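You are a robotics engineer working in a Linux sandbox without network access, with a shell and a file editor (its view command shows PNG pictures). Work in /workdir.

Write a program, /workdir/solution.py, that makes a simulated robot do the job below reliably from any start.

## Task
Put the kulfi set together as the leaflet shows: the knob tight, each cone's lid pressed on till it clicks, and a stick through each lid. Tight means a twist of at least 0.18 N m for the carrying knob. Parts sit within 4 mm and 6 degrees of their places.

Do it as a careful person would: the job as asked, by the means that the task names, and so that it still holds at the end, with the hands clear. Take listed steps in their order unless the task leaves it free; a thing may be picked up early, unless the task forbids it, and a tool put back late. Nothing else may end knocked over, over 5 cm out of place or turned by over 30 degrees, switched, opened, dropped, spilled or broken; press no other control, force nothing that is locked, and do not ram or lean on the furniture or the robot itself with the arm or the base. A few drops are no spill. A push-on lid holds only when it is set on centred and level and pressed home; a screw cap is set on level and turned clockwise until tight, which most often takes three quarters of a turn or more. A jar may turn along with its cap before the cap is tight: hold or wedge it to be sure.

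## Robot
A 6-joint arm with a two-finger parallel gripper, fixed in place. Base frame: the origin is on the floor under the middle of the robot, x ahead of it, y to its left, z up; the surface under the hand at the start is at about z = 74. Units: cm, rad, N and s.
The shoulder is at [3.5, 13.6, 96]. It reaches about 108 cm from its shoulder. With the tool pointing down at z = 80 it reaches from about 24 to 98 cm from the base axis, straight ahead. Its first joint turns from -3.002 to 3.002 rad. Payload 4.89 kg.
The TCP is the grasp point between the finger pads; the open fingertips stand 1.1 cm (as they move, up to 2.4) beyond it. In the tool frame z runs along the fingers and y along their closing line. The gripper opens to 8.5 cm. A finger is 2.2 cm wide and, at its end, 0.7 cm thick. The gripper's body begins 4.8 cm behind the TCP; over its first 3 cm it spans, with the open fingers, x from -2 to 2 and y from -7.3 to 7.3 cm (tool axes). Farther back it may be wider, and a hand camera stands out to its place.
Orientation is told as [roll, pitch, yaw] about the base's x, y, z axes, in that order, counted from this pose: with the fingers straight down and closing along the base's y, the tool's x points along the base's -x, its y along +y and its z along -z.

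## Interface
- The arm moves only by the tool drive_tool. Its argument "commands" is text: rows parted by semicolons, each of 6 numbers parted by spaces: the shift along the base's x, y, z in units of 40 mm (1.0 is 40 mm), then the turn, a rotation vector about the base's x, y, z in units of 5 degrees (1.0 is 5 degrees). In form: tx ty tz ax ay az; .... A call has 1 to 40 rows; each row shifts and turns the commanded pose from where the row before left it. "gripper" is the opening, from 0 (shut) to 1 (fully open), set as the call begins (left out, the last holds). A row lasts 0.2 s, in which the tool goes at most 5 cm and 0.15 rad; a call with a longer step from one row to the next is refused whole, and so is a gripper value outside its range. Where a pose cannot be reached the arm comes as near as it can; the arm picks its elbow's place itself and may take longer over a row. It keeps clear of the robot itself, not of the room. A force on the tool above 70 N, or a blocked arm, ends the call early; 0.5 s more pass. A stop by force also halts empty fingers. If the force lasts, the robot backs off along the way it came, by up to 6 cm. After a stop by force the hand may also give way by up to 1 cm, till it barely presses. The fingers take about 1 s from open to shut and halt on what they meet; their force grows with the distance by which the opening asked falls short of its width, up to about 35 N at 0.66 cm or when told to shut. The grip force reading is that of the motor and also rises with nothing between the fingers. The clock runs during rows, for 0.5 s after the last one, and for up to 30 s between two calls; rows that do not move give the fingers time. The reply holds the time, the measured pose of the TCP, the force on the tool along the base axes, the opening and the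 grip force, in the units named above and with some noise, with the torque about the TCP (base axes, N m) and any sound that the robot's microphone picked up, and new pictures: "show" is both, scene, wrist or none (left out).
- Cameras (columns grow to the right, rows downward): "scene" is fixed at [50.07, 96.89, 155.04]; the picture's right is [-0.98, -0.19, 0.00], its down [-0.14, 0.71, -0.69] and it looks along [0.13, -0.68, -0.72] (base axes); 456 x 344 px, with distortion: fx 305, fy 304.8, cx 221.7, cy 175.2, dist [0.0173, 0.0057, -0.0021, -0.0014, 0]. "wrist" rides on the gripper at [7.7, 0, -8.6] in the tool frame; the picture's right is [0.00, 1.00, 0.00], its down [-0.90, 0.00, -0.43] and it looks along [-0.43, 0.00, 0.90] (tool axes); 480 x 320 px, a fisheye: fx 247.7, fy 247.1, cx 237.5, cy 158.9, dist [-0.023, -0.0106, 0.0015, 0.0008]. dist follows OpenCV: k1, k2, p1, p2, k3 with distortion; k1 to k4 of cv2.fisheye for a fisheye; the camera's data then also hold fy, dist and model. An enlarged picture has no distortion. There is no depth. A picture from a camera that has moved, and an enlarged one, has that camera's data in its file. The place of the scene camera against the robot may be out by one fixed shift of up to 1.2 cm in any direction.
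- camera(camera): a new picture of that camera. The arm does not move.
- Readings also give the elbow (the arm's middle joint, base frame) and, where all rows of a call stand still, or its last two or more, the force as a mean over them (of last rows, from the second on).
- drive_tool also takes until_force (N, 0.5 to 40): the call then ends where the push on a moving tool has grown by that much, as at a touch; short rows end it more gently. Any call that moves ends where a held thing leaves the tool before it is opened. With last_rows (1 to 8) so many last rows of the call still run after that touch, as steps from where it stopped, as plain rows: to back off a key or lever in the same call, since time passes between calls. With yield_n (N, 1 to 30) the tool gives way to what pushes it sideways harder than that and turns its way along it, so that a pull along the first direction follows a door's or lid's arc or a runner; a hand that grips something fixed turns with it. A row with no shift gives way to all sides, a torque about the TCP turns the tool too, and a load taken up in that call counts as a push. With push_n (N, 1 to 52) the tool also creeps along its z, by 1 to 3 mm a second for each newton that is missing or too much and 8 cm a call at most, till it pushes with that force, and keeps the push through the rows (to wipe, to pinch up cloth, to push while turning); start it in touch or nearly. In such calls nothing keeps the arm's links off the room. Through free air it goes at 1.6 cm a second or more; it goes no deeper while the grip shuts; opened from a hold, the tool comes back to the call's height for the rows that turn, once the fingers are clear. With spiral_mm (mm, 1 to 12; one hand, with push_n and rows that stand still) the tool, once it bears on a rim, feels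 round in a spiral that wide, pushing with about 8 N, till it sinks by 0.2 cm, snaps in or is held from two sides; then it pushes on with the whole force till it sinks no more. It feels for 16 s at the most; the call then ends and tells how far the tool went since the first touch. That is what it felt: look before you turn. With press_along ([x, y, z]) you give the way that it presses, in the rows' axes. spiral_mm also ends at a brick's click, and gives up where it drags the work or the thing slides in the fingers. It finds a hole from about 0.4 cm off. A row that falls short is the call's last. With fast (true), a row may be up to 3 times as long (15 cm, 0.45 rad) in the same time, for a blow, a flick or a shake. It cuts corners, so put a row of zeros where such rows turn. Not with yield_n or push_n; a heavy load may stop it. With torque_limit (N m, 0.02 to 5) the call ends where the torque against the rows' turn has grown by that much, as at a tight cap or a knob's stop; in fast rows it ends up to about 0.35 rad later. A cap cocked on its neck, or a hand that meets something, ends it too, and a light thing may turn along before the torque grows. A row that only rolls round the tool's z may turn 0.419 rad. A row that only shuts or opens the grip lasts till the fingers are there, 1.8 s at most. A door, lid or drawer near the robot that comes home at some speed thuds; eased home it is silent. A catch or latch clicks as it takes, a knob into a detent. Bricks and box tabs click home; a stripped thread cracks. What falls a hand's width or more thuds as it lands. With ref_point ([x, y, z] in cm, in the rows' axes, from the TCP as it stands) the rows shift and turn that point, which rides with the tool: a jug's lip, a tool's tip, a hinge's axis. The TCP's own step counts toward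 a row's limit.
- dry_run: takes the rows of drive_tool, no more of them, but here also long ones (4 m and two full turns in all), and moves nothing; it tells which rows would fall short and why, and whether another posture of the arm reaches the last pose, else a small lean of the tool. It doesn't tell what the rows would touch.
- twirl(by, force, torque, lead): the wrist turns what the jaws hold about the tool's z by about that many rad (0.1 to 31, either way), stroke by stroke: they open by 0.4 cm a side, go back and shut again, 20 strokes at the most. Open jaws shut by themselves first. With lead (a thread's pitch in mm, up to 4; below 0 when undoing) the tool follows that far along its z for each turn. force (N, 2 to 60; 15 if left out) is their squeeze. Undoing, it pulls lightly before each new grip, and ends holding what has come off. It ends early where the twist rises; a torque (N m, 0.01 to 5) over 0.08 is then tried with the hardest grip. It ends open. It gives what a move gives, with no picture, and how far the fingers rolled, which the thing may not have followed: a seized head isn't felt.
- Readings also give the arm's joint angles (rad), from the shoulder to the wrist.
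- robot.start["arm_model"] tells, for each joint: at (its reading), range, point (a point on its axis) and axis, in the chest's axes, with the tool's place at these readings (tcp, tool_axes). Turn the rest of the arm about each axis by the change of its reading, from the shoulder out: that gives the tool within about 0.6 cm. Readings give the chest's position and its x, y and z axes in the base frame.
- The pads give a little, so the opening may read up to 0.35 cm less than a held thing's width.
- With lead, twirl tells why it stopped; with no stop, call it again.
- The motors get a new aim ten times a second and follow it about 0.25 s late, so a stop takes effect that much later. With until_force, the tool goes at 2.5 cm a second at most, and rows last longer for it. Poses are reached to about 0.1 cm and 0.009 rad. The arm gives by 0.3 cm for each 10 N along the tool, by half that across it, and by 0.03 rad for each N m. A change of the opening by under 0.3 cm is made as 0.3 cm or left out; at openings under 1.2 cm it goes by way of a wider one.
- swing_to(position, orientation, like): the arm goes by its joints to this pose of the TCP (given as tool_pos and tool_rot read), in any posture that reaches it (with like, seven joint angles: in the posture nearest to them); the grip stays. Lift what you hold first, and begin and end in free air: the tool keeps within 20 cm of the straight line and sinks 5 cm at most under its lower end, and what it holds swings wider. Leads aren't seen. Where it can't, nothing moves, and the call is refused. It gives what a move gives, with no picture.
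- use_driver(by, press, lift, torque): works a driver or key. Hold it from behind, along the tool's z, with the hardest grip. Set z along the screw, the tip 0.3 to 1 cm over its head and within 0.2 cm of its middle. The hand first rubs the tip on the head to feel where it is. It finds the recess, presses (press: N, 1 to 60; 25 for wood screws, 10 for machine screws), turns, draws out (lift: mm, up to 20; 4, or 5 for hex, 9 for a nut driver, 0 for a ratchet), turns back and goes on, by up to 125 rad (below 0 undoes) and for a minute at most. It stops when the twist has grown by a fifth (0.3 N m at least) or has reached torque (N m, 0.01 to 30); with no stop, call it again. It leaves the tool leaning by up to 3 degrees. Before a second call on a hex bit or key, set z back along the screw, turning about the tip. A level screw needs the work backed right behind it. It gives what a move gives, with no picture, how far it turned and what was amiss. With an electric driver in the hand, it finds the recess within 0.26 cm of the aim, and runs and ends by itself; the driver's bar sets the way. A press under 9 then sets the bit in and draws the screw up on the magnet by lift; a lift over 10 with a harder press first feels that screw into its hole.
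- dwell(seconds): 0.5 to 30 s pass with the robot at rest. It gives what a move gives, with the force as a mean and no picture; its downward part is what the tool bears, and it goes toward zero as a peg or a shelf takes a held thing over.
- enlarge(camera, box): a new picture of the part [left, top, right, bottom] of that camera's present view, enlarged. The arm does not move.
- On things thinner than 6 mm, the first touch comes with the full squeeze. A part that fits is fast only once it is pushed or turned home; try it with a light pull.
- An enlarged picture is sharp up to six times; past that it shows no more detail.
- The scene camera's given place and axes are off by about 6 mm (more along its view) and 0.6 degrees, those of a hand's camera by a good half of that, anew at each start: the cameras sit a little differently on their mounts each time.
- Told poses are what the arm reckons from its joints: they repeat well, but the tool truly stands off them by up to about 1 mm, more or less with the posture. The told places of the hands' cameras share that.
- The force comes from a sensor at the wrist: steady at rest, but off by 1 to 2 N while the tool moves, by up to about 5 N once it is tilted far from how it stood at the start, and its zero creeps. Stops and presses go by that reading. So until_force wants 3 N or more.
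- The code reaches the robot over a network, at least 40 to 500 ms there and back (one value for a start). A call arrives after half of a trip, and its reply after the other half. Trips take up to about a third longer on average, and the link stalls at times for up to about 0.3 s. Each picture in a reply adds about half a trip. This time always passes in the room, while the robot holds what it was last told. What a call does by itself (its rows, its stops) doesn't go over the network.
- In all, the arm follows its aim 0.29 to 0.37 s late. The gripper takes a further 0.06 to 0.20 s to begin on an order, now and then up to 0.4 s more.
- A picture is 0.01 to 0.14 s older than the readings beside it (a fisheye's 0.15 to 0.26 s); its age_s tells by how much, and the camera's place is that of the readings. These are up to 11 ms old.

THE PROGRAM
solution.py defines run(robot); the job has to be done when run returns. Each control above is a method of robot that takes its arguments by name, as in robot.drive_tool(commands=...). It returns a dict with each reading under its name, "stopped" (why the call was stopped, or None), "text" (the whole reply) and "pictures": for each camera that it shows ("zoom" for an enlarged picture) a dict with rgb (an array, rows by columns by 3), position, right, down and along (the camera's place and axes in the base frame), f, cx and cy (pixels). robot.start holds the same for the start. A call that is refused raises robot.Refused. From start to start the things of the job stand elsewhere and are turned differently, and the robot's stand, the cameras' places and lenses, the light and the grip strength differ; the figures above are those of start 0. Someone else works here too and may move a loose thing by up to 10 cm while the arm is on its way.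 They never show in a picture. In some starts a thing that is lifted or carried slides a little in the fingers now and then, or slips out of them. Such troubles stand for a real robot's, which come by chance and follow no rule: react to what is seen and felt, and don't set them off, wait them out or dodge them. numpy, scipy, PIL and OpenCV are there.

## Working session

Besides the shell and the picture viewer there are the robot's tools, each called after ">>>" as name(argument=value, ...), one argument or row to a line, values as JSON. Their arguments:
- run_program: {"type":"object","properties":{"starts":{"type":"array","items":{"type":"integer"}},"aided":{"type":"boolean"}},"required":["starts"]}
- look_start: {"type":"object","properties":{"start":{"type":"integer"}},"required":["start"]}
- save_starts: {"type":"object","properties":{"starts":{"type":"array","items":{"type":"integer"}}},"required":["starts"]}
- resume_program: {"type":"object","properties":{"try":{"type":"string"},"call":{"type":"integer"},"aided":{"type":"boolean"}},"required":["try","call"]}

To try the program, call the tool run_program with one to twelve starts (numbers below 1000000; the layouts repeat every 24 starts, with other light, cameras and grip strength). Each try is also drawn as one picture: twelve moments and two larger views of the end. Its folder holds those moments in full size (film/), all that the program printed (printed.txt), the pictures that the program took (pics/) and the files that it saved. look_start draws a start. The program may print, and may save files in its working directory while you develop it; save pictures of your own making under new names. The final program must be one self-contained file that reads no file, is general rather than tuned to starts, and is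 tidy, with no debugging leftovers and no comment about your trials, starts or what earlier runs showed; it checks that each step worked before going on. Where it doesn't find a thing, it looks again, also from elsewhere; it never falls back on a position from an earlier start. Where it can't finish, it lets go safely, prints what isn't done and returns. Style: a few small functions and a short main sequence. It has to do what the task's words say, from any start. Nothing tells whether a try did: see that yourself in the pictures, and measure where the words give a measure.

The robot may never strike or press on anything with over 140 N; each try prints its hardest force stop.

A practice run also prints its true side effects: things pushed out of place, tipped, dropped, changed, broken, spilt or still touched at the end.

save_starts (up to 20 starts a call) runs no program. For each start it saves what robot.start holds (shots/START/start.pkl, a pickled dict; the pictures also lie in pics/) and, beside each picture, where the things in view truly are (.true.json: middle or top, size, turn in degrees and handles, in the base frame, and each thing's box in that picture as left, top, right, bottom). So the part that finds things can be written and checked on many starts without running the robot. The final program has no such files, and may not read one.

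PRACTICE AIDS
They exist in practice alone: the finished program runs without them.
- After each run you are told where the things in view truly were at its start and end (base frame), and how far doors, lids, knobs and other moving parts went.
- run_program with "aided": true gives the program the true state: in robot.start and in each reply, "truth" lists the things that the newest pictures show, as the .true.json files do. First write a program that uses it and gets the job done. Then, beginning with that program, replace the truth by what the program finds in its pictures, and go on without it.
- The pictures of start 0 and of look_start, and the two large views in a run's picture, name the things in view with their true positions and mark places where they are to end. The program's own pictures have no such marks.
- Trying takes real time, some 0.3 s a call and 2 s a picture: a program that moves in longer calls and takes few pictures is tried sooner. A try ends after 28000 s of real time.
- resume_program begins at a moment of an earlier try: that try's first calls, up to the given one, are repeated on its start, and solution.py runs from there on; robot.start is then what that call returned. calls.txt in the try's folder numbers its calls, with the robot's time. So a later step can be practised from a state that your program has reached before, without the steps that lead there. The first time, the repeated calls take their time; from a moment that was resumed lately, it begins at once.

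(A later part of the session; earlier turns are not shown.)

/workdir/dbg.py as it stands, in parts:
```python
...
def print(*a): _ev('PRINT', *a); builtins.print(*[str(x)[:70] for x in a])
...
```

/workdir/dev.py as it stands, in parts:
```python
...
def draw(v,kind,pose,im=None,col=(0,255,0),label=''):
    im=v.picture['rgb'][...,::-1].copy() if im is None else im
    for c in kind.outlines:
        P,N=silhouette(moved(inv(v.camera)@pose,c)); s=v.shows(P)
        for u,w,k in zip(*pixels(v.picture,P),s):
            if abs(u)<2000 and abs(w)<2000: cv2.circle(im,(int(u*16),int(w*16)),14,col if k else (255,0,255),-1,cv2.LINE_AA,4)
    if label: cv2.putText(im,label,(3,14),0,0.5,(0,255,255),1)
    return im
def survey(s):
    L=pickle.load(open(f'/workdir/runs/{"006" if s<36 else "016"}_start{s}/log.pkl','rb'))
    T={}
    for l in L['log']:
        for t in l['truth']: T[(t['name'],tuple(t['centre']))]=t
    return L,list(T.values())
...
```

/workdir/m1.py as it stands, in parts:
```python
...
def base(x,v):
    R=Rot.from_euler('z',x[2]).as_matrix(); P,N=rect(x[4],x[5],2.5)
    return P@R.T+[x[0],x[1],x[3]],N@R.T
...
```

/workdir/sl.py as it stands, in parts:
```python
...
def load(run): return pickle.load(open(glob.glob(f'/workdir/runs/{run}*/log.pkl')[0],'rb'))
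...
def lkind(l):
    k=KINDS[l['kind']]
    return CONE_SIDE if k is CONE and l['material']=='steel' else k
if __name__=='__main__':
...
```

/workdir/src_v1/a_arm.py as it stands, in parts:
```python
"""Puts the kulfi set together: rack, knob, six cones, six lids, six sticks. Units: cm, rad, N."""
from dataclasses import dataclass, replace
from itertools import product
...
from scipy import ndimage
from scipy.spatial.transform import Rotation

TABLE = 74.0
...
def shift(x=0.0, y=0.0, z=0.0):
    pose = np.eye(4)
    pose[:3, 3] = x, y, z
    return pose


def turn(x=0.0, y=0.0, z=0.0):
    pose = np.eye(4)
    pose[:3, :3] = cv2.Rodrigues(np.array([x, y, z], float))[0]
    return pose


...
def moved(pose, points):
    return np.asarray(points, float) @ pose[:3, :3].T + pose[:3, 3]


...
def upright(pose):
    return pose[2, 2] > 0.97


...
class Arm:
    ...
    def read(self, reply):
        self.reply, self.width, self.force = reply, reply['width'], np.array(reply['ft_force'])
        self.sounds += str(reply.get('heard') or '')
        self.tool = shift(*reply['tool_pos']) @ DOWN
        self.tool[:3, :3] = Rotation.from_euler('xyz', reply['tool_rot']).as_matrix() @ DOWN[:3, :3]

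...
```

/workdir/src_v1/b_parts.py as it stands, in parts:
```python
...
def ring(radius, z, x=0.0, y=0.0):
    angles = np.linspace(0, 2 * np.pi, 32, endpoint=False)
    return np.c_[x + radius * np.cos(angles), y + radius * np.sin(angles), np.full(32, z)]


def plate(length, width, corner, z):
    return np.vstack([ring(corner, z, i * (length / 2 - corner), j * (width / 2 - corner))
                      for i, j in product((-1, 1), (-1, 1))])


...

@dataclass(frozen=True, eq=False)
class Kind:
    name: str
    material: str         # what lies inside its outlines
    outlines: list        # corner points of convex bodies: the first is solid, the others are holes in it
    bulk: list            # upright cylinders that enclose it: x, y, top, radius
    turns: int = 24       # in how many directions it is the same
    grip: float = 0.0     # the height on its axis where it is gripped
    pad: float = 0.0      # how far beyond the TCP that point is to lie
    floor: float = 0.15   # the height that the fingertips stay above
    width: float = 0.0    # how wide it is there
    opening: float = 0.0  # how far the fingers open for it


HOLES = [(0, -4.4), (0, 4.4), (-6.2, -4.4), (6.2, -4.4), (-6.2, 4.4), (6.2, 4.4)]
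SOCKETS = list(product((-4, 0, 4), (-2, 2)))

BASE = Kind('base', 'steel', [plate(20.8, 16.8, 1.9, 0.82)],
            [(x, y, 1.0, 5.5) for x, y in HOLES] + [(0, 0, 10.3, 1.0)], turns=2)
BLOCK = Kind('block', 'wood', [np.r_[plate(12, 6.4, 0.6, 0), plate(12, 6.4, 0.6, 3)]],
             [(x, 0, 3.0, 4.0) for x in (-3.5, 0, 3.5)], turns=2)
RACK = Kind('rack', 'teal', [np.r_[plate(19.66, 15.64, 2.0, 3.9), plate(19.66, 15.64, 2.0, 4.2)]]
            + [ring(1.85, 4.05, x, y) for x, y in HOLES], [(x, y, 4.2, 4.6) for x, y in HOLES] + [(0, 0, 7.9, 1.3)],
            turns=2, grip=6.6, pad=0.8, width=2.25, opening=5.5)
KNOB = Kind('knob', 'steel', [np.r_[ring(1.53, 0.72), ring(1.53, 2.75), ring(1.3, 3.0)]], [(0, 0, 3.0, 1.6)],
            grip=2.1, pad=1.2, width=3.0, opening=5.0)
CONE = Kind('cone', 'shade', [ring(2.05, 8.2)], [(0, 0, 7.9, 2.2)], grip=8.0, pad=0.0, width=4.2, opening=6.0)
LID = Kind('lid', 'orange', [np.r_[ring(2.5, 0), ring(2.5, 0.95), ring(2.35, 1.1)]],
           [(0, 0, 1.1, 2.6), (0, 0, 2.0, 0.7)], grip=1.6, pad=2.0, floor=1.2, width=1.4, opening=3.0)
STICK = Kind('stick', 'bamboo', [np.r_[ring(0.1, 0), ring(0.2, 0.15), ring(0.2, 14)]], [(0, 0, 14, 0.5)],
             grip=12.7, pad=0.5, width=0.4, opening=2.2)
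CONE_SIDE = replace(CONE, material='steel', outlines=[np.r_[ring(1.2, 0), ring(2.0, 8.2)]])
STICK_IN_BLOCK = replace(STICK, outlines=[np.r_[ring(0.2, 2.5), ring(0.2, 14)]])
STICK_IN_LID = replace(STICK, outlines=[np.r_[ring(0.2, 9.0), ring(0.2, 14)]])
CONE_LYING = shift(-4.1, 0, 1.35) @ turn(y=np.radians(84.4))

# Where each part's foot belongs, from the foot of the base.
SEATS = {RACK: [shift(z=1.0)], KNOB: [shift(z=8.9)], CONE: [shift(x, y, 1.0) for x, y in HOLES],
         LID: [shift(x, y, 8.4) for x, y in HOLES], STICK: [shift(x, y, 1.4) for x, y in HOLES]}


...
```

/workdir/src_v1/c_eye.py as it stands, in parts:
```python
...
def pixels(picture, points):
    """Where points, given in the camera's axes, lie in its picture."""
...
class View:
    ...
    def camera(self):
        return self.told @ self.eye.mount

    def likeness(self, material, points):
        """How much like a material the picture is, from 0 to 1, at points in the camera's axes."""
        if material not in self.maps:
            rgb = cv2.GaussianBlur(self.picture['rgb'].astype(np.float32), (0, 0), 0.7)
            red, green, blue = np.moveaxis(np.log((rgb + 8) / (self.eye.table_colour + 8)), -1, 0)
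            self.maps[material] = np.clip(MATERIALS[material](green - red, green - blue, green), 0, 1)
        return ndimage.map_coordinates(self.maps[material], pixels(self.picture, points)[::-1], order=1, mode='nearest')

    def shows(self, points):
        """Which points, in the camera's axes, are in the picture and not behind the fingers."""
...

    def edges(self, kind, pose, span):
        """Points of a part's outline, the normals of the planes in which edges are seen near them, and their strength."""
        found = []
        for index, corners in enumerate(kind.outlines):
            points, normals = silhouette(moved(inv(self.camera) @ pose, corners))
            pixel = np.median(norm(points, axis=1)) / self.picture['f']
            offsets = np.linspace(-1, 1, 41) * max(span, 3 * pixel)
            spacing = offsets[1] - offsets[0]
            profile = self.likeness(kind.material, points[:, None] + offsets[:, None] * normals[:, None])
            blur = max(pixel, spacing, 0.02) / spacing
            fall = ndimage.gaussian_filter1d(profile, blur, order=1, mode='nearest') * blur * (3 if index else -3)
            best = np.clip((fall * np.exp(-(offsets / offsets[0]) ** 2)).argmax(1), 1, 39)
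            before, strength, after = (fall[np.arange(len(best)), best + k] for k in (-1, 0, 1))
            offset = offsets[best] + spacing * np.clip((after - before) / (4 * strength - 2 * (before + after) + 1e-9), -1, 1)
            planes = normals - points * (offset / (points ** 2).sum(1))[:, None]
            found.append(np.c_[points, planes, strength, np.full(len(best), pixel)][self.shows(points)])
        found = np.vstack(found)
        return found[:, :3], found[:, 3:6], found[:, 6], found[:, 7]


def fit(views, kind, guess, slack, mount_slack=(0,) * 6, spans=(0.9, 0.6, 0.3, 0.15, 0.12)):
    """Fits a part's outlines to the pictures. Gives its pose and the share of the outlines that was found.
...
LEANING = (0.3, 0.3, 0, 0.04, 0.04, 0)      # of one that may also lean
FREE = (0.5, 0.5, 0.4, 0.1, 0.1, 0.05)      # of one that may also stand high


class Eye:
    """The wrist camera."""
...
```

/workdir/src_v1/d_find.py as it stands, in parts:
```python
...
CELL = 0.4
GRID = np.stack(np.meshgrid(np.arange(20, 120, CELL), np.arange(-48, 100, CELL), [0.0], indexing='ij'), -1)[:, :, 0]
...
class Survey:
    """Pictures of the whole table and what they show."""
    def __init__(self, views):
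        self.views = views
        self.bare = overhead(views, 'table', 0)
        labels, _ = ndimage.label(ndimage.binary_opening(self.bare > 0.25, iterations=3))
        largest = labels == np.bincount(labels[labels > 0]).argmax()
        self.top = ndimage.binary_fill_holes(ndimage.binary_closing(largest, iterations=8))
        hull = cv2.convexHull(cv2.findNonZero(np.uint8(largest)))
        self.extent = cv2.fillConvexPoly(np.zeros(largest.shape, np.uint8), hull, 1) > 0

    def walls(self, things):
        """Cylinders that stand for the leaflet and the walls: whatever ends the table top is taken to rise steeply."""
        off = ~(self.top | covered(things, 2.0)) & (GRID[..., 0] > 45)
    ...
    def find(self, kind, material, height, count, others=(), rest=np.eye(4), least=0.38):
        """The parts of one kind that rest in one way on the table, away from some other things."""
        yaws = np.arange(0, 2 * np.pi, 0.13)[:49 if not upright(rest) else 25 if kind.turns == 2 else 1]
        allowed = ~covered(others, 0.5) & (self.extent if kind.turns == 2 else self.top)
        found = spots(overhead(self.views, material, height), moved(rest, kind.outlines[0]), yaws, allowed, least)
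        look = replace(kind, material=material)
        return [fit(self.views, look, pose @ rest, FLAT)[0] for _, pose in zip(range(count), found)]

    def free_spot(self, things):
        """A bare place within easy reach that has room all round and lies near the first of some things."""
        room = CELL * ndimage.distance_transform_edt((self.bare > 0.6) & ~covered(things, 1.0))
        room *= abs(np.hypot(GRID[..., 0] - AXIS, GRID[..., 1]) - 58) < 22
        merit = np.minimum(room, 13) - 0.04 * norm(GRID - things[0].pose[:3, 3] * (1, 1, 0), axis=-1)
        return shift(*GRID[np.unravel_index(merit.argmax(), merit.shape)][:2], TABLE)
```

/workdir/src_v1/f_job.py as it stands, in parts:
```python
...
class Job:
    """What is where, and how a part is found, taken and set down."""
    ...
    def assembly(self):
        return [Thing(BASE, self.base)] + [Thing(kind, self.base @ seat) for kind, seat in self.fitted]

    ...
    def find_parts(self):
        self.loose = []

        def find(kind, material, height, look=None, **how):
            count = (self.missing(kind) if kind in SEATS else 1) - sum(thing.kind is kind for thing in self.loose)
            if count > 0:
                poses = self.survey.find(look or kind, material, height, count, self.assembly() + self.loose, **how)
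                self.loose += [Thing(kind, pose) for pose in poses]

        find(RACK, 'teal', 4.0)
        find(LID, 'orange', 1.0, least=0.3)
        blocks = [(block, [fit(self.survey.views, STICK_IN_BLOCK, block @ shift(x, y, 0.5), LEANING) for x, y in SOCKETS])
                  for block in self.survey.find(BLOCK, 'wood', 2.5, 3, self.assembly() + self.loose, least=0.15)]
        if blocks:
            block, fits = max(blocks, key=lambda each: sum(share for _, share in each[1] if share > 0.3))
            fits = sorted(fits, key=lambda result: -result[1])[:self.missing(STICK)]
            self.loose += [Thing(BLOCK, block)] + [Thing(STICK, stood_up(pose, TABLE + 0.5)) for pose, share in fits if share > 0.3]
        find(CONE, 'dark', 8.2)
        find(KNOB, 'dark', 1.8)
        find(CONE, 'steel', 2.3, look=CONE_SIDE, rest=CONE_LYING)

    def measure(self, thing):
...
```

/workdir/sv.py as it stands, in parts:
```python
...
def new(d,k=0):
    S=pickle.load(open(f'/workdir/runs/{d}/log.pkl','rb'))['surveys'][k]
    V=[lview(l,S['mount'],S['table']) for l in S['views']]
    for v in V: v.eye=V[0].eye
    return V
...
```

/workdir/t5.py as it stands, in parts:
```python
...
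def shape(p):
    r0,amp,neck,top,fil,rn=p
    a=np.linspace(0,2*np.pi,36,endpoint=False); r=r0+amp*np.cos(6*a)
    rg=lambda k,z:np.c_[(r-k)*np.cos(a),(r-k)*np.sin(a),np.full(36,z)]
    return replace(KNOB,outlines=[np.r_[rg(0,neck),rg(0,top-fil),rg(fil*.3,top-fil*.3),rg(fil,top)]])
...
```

View /workdir/v/a.png

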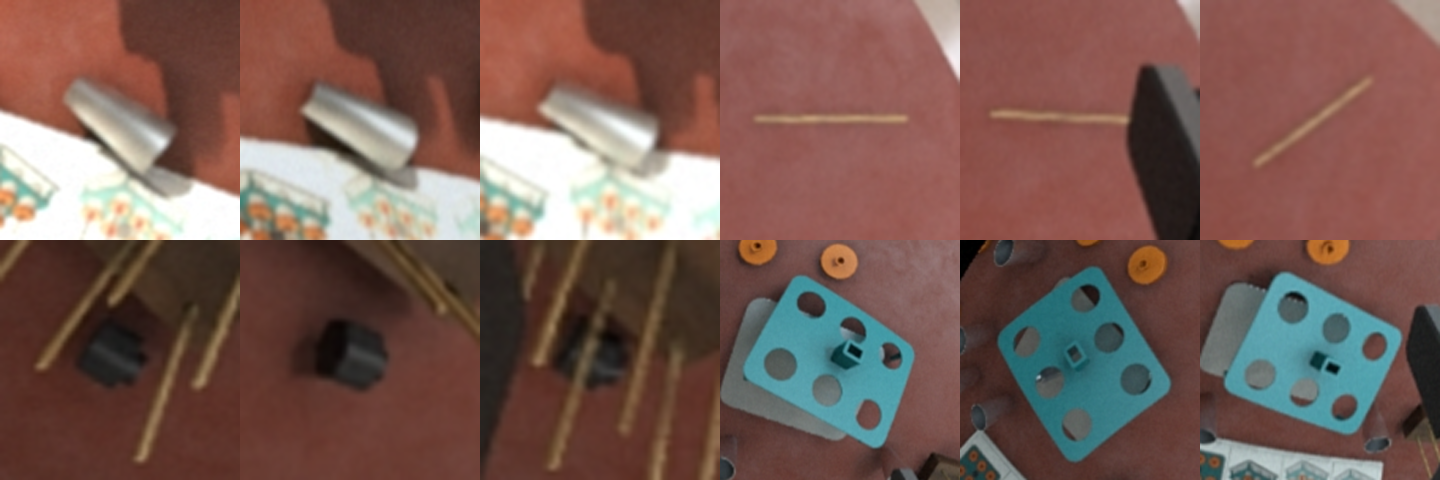

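```bash
cd /workdir && python3 - <<'E'
def sub(f,a,b):
    s=open(f).read(); assert s.count(a)==1,(f,a,s.count(a)); open(f,'w').write(s.replace(a,b))
f='src/a_arm.py'
sub(f,"from dataclasses import","from copy import copy\nfrom dataclasses import")
sub(f,"from scipy.spatial","from scipy.optimize import differential_evolution\nfrom scipy.spatial")
sub(f,"return pose[2, 2] > 0.97","return pose[2, 2] > 0.8")
s=open('src/b_parts.py').read()
s=s[:s.index('@dataclass(frozen=True')]+'''@dataclass(frozen=True, eq=False)
class Kind:
    name: str
    material: str         # what lies inside its outlines
    outlines: list        # corner points of convex bodies: the first is solid, the others are holes in it
    bulk: list            # upright cylinders that enclose it: x, y, top, radius
    turns: int = 24       # in how many directions it is the same
    grip: float = 0.0     # the height at which it is gripped
    handles: tuple = ((0, 0, 0),)  # where at that height: x, y and the turn of the fingers
    pad: float = 0.0      # how far beyond the TCP that point is to lie
    floor: float = 0.15   # how far the fingertips stay above its lowest point
    width: float = 0.0    # how wide it is there
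    opening: float = 0.0  # how far the fingers open for it


HOLES = [(0, -4.4), (0, 4.4), (-6.2, -4.4), (6.2, -4.4), (-6.2, 4.4), (6.2, 4.4)]
SOCKETS = list(product((-4, 0, 4), (-2, 2)))

BASE = Kind('base', 'steel', [plate(20.8, 16.8, 1.9, 0.82)],
            [(x, y, 1.0, 5.5) for x, y in HOLES] + [(0, 0, 10.3, 1.0)], turns=2)
BLOCK = Kind('block', 'wood', [np.r_[plate(12, 6.4, 0.6, 0), plate(12, 6.4, 0.6, 3)]],
             [(x, y, 3.0, 2.0) for x in (-4.4, -1.5, 1.5, 4.4) for y in (-1.6, 1.6)], turns=2)
RACK = Kind('rack', 'teal', [np.r_[plate(19.66, 15.64, 2.0, 3.9), plate(19.66, 15.64, 2.0, 4.2)]]
            + [ring(1.85, 4.05, x, y) for x, y in HOLES], [(x, y, 4.2, 4.6) for x, y in HOLES] + [(0, 0, 7.9, 1.3)],
            turns=2, grip=6.6, handles=((0, 0, 0), (0, 0, np.pi / 2)), pad=0.8, width=2.25, opening=5.5)
KNOB = Kind('knob', 'steel', [np.r_[ring(1.53, 0.72), ring(1.53, 2.75), ring(1.3, 3.0)]], [(0, 0, 3.0, 1.6)],
            grip=2.1, pad=1.2, width=3.0, opening=5.0)
CONE = Kind('cone', 'shade', [ring(2.05, 8.2)], [(0, 0, 7.9, 2.2)], grip=8.0, pad=0.0, width=4.2, opening=6.0)
LID = Kind('lid', 'orange', [np.r_[ring(2.5, 0), ring(2.5, 0.95), ring(2.35, 1.1)]],
           [(0, 0, 1.1, 2.6), (0, 0, 2.0, 0.7)], grip=1.6, pad=2.0, floor=1.2, width=1.4, opening=3.0)
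STICK = Kind('stick', 'bamboo', [np.r_[ring(0.1, 0), ring(0.2, 0.15), ring(0.2, 14)]], [(0, 0, 14, 0.5)],
             grip=12.7, pad=0.5, floor=-0.1, width=0.4, opening=2.2)
STICK_IN_BLOCK = replace(STICK, outlines=[np.r_[ring(0.2, 2.5), ring(0.2, 14)]])
STICK_IN_LID = replace(STICK, outlines=[np.r_[ring(0.2, 9.0), ring(0.2, 14)]])

# Each part's whole outline, and how it is gripped when it has fallen over or is hard to reach.
WHOLE = {
    RACK: replace(RACK, grip=4.05, handles=tuple(product((-3.1, 3.1), (-4.4, 4.4), (np.pi / 2,))), width=3.2, opening=4.6),
    KNOB: replace(KNOB, outlines=[np.r_[ring(0.8, 0), KNOB.outlines[0]]], grip=1.85, opening=4.4),
    CONE: replace(CONE, material='steel', outlines=[np.r_[ring(1.2, 0), ring(2.0, 8.2)]],
                  grip=6.6, pad=1.0, width=3.7, opening=5.2),
    LID: replace(LID, outlines=[np.r_[LID.outlines[0], ring(0.7, 2.0)]], grip=0.55, pad=1.2, floor=0.15, width=5.1, opening=6.6),
    STICK: STICK,
}

# How each part rests on its side, if it can.
ON_SIDE = {name: shift(-middle, 0, height) @ turn(y=np.radians(angle)) for name, middle, height, angle in
           (('knob', 1.8, 1.54, 90), ('cone', 4.1, 1.2, 84.4), ('lid', 0.5, 2.55, 90), ('stick', 7.0, 0.2, 90))}

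# Where each part's foot belongs, from the foot of the base.
SEATS = {RACK: [shift(z=1.0)], KNOB: [shift(z=8.9)], CONE: [shift(x, y, 1.0) for x, y in HOLES],
         LID: [shift(x, y, 8.4) for x, y in HOLES], STICK: [shift(x, y, 1.4) for x, y in HOLES]}


@dataclass(eq=False)
class Thing:
    kind: Kind
    pose: np.ndarray

    def cylinders(self):
        """Upright cylinders that enclose it as it stands or lies: x, y, top, radius."""
        lean = norm(self.pose[:2, 2])
        return [(*moved(self.pose, (x, y, z)) + (0, 0, radius * lean), radius) for x, y, top, radius in self.kind.bulk
                for z in ([top] if self.pose[2, 2] > 0.98 else np.linspace(0, top, 9))]
'''
open('src/b_parts.py','w').write(s)
f='src/c_eye.py'
sub(f,'''    def edges(self, kind, pose, span):''','''    def without(self, things, material):
        """A copy in which those of some things, given from the lowest up, that are of a material look like the table."""
        view, rgb = copy(self), self.picture['rgb'].copy()
        for thing in things:
            kind = WHOLE.get(thing.kind, thing.kind)
            mask = np.zeros(rgb.shape[:2], np.uint8)
            for index, corners in enumerate(kind.outlines):
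                points = moved(inv(self.camera) @ thing.pose, corners)
                if points[:, 2].min() > 1:
                    cv2.fillConvexPoly(mask, cv2.convexHull(np.int32(np.c_[pixels(self.picture, points)])), int(index == 0))
            if kind.material == material:
                rgb[ndimage.binary_dilation(mask, iterations=int(self.picture['f'] / 80))] = self.eye.table_colour
            else:
                rgb[mask > 0] = self.picture['rgb'][mask > 0]
        view.picture, view.maps = {**self.picture, 'rgb': rgb}, {}
        return view

    def edges(self, kind, pose, span):''')
f='src/d_find.py'
sub(f,'''        self.extent = cv2.fillConvexPoly(np.zeros(largest.shape, np.uint8), hull, 1) > 0
''','''        self.extent = cv2.fillConvexPoly(np.zeros(largest.shape, np.uint8), hull, 1) > 0
        far_off = ndimage.distance_transform_edt(~self.top) * CELL > 7
        self.smooth_top = ndimage.distance_transform_edt(~far_off) * CELL > 7.8  # with the things along its border
''')
sub(f,'''    def free_spot(self, things):''','''    def signs(self, view, material, points):
        """How much like a material a picture is at some points, leaving out what is not seen against the table top."""
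        eye = view.camera[:3, 3]
        behind = eye + (points - eye) * (TABLE - eye[2]) / (points[..., 2:] - eye[2])
        cells = np.moveaxis((behind - GRID[0, 0])[..., :2] / CELL, -1, 0)
        points = moved(inv(view.camera), points)
        return ndimage.map_coordinates(self.smooth_top, cells, order=0) * view.shows(points) * view.likeness(material, points)

    def clues(self, kind, known, count=4):
        """The points, best first, around which the most of a part's material is left over by the known things."""
        views = [view.without(known, kind.material) for view in self.views]
        size = np.ptp(kind.outlines[0], axis=0).max() / CELL
        heights, scores = TABLE + np.array([0.3, 2, 4, 6, 8, 10]), []
        for height in heights:
            points = GRID + (0, 0, height)
            weights = [view.shows(local) / norm(local, axis=-1) ** 2 + 1e-12
                       for view in views for local in [moved(inv(view.camera), points)]]
            chart = np.average([self.signs(view, kind.material, points) for view in views], 0, weights) ** 3
            scores.append(ndimage.gaussian_filter(chart, size / 4) - ndimage.gaussian_filter(chart, size / 2))
        score, best = np.max(scores, 0), np.argmax(scores, 0)
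        for _ in range(count):
            cell = np.unravel_index(score.argmax(), score.shape)
            yield GRID[cell] + (0, 0, heights[best[cell]])
            score[norm(GRID - GRID[cell], axis=-1) < size * CELL / 2 + 3] = -1

    def search(self, views, kind, point, known):
        """The pose of a part that lies in any way near a point, and the share of its outlines that was found."""
        corners, dice = kind.outlines[0], np.random.default_rng(0)
        middle = (corners.min(0) + corners.max(0)) / 2
        one, other = dice.choice(corners - middle, (2, 80))
        body = 0.95 * (one + (other - one) * dice.beta(0.6, 0.6, (80, 1)))
        for hole in kind.outlines[1:]:
            body = body[norm(body + middle - hole.mean(0), axis=1) > 2]
        clean = [view.without(known, kind.material) for view in views]

        def misfit(six):
            points = body @ Rotation.from_euler('ZYZ', six[3:].T).as_matrix().transpose(0, 2, 1) + six[:3].T[:, None]
            signs = [self.signs(view, kind.material, points).mean(1) for view in clean]
            return np.maximum(TABLE - points[..., 2].min(1), 0) - np.mean(np.sqrt(signs), 0)

        bounds = [*zip(point[:2] - 4, point[:2] + 4), (TABLE, TABLE + 13), (-4, 4), (0, np.pi), (0, np.pi)]
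        six = differential_evolution(misfit, bounds, popsize=25, maxiter=150, seed=0, polish=False,
                                     vectorized=True, updating='deferred').x
        centre = shift(*six[:3]) @ turn(*Rotation.from_euler('ZYZ', six[3:]).as_rotvec())
        fits = [fit(views, kind, centre @ turn(y=angle) @ shift(*-middle), ANYHOW, spans=WIDE_SPANS) for angle in (0, np.pi)]
        return max(fits, key=lambda result: result[1])

    def free_spot(self, things):''')
sub('src/c_eye.py',"FREE = (0.5, 0.5, 0.4, 0.1, 0.1, 0.05)      # of one that may also stand high\n","FREE = (0.5, 0.5, 0.4, 0.1, 0.1, 0.05)      # of one that may also stand high\nANYHOW = (1, 1, 1, 0.3, 0.3, 0.3)           # of one that has fallen\nWIDE_SPANS = (1.5, 1.0, 0.6, 0.4, 0.3, 0.2, 0.12)\n")
sub('src/f_job.py',"        find(CONE, 'steel', 2.3, look=CONE_SIDE, rest=CONE_LYING)\n","")
s=open('sl.py').read().replace("CONE_SIDE if k is CONE and l['material']=='steel' else k","WHOLE[k] if k is CONE and l['material']=='steel' else k"); open('sl.py','w').write(s)
E
cat > t9.py <<'E'
from sv import *
KN={k.name:k for k in SEATS}
def mkjob(d,k):
    V=new(d,k); S=pickle.load(open(f'/workdir/runs/{d}/log.pkl','rb'))['surveys'][k]
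    j=Job.__new__(Job); j.survey=Survey(V); j.base=S['base']; j.fitted=[(KN[n],s) for n,s in S['fitted']]; j.kind=None; j.find_parts(); return j
if __name__=='__main__':
  ims=[]
  for d,k,K,P in (('023_start73',1,CONE,(84.5,28.2,75.8)),('023_start74',2,STICK,(34.9,61.4,74.2)),('023_start75',1,KNOB,(81.3,56.3,75.5)),('022_start64',2,RACK,(62.7,23.2,81)),('023_start76',3,LID,(79,-6,75)),('023_start66',1,CONE,(68,-19,78))):
    j=mkjob(d,k); known=j.assembly()+[t for t in j.loose if norm(t.pose[:2,3]-P[:2])>3 or t.kind is not K]
    t0=time.time(); C=list(j.survey.clues(WHOLE[K],known)); t1=time.time()
    print(d,K.name,P,[c.round(1).tolist() for c in C],round(t1-t0,1))
    c=min(C,key=lambda c:norm(c-P)); V=sorted(j.survey.views,key=lambda v:norm(v.camera[:3,3]-c)+99*(not v.shows(moved(inv(v.camera),[c]))[0]))[:4]
    pose,q=j.survey.search(V,WHOLE[K],c,known); print('   ',pose[:3,3],pose[:3,2],q,round(time.time()-t1,1))
    for v in V[:2]:
        z=moved(inv(v.camera),[c]); u,w=pixels(v.picture,z); m=int((4+np.ptp(WHOLE[K].outlines[0],axis=0).max()/2)*247/norm(z))
        ims.append(cv2.resize(cv2.getRectSubPix(draw(v,WHOLE[K],pose),(2*m,2*m),(float(u[0]),float(w[0]))),(240,240),interpolation=cv2.INTER_CUBIC))
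  cv2.imwrite('v/a.png',np.vstack([np.hstack(ims[i:i+6]) for i in (0,6)]))
E
python3 t9.py
```

```text
023_start73 cone (84.5, 28.2, 75.8) [[20.0, 20.8, 74.3], [20.0, 67.2, 74.3], [25.6, 61.6, 82.0], [20.0, 36.0, 74.3]] 1.4
    [23.433 23.864 80.137] [-0.263 -0.532 -0.805] 0.3333333333333333 0.4
023_start74 stick (34.9, 61.4, 74.2) [[83.2, 46.4, 76.0], [34.8, 61.2, 74.3], [74.0, 50.4, 84.0], [40.8, 28.0, 84.0]] 1.4
    [33.622 57.053 86.999] [ 0.305  0.112 -0.946] 0.38095238095238093 1.3
023_start75 knob (81.3, 56.3, 75.5) [[24.0, 16.4, 84.0], [81.2, 56.0, 76.0], [26.4, 59.6, 84.0], [93.2, 46.0, 74.3]] 1.4
    [82.673 56.392 73.64 ] [-0.548 -0.222  0.807] 0.8706896551724138 0.4
022_start64 rack (62.7, 23.2, 81) [[62.4, 23.2, 80.0], [70.0, 33.6, 74.3], [61.2, 10.4, 82.0], [73.6, 16.8, 74.3]] 1.4
    [59.565 21.832 79.193] [0.713 0.217 0.667] 0.14015151515151514 0.6
023_start76 lid (79, -6, 75) [[79.6, -6.0, 74.3], [74.0, -7.6, 84.0], [74.0, -1.2, 84.0], [68.0, 96.0, 74.3]] 1.4
    [79.539 -5.829 74.729] [-0.019 -0.043 -0.999] 1.0 0.3
023_start66 cone (68, -19, 78) [[20.0, 20.0, 74.3], [20.0, 34.8, 74.3], [25.6, 62.8, 82.0], [20.0, 69.2, 74.3]] 1.4
    [22.03  27.192 74.384] [-0.12  -0.989 -0.089] 0.37272727272727274 0.6
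```

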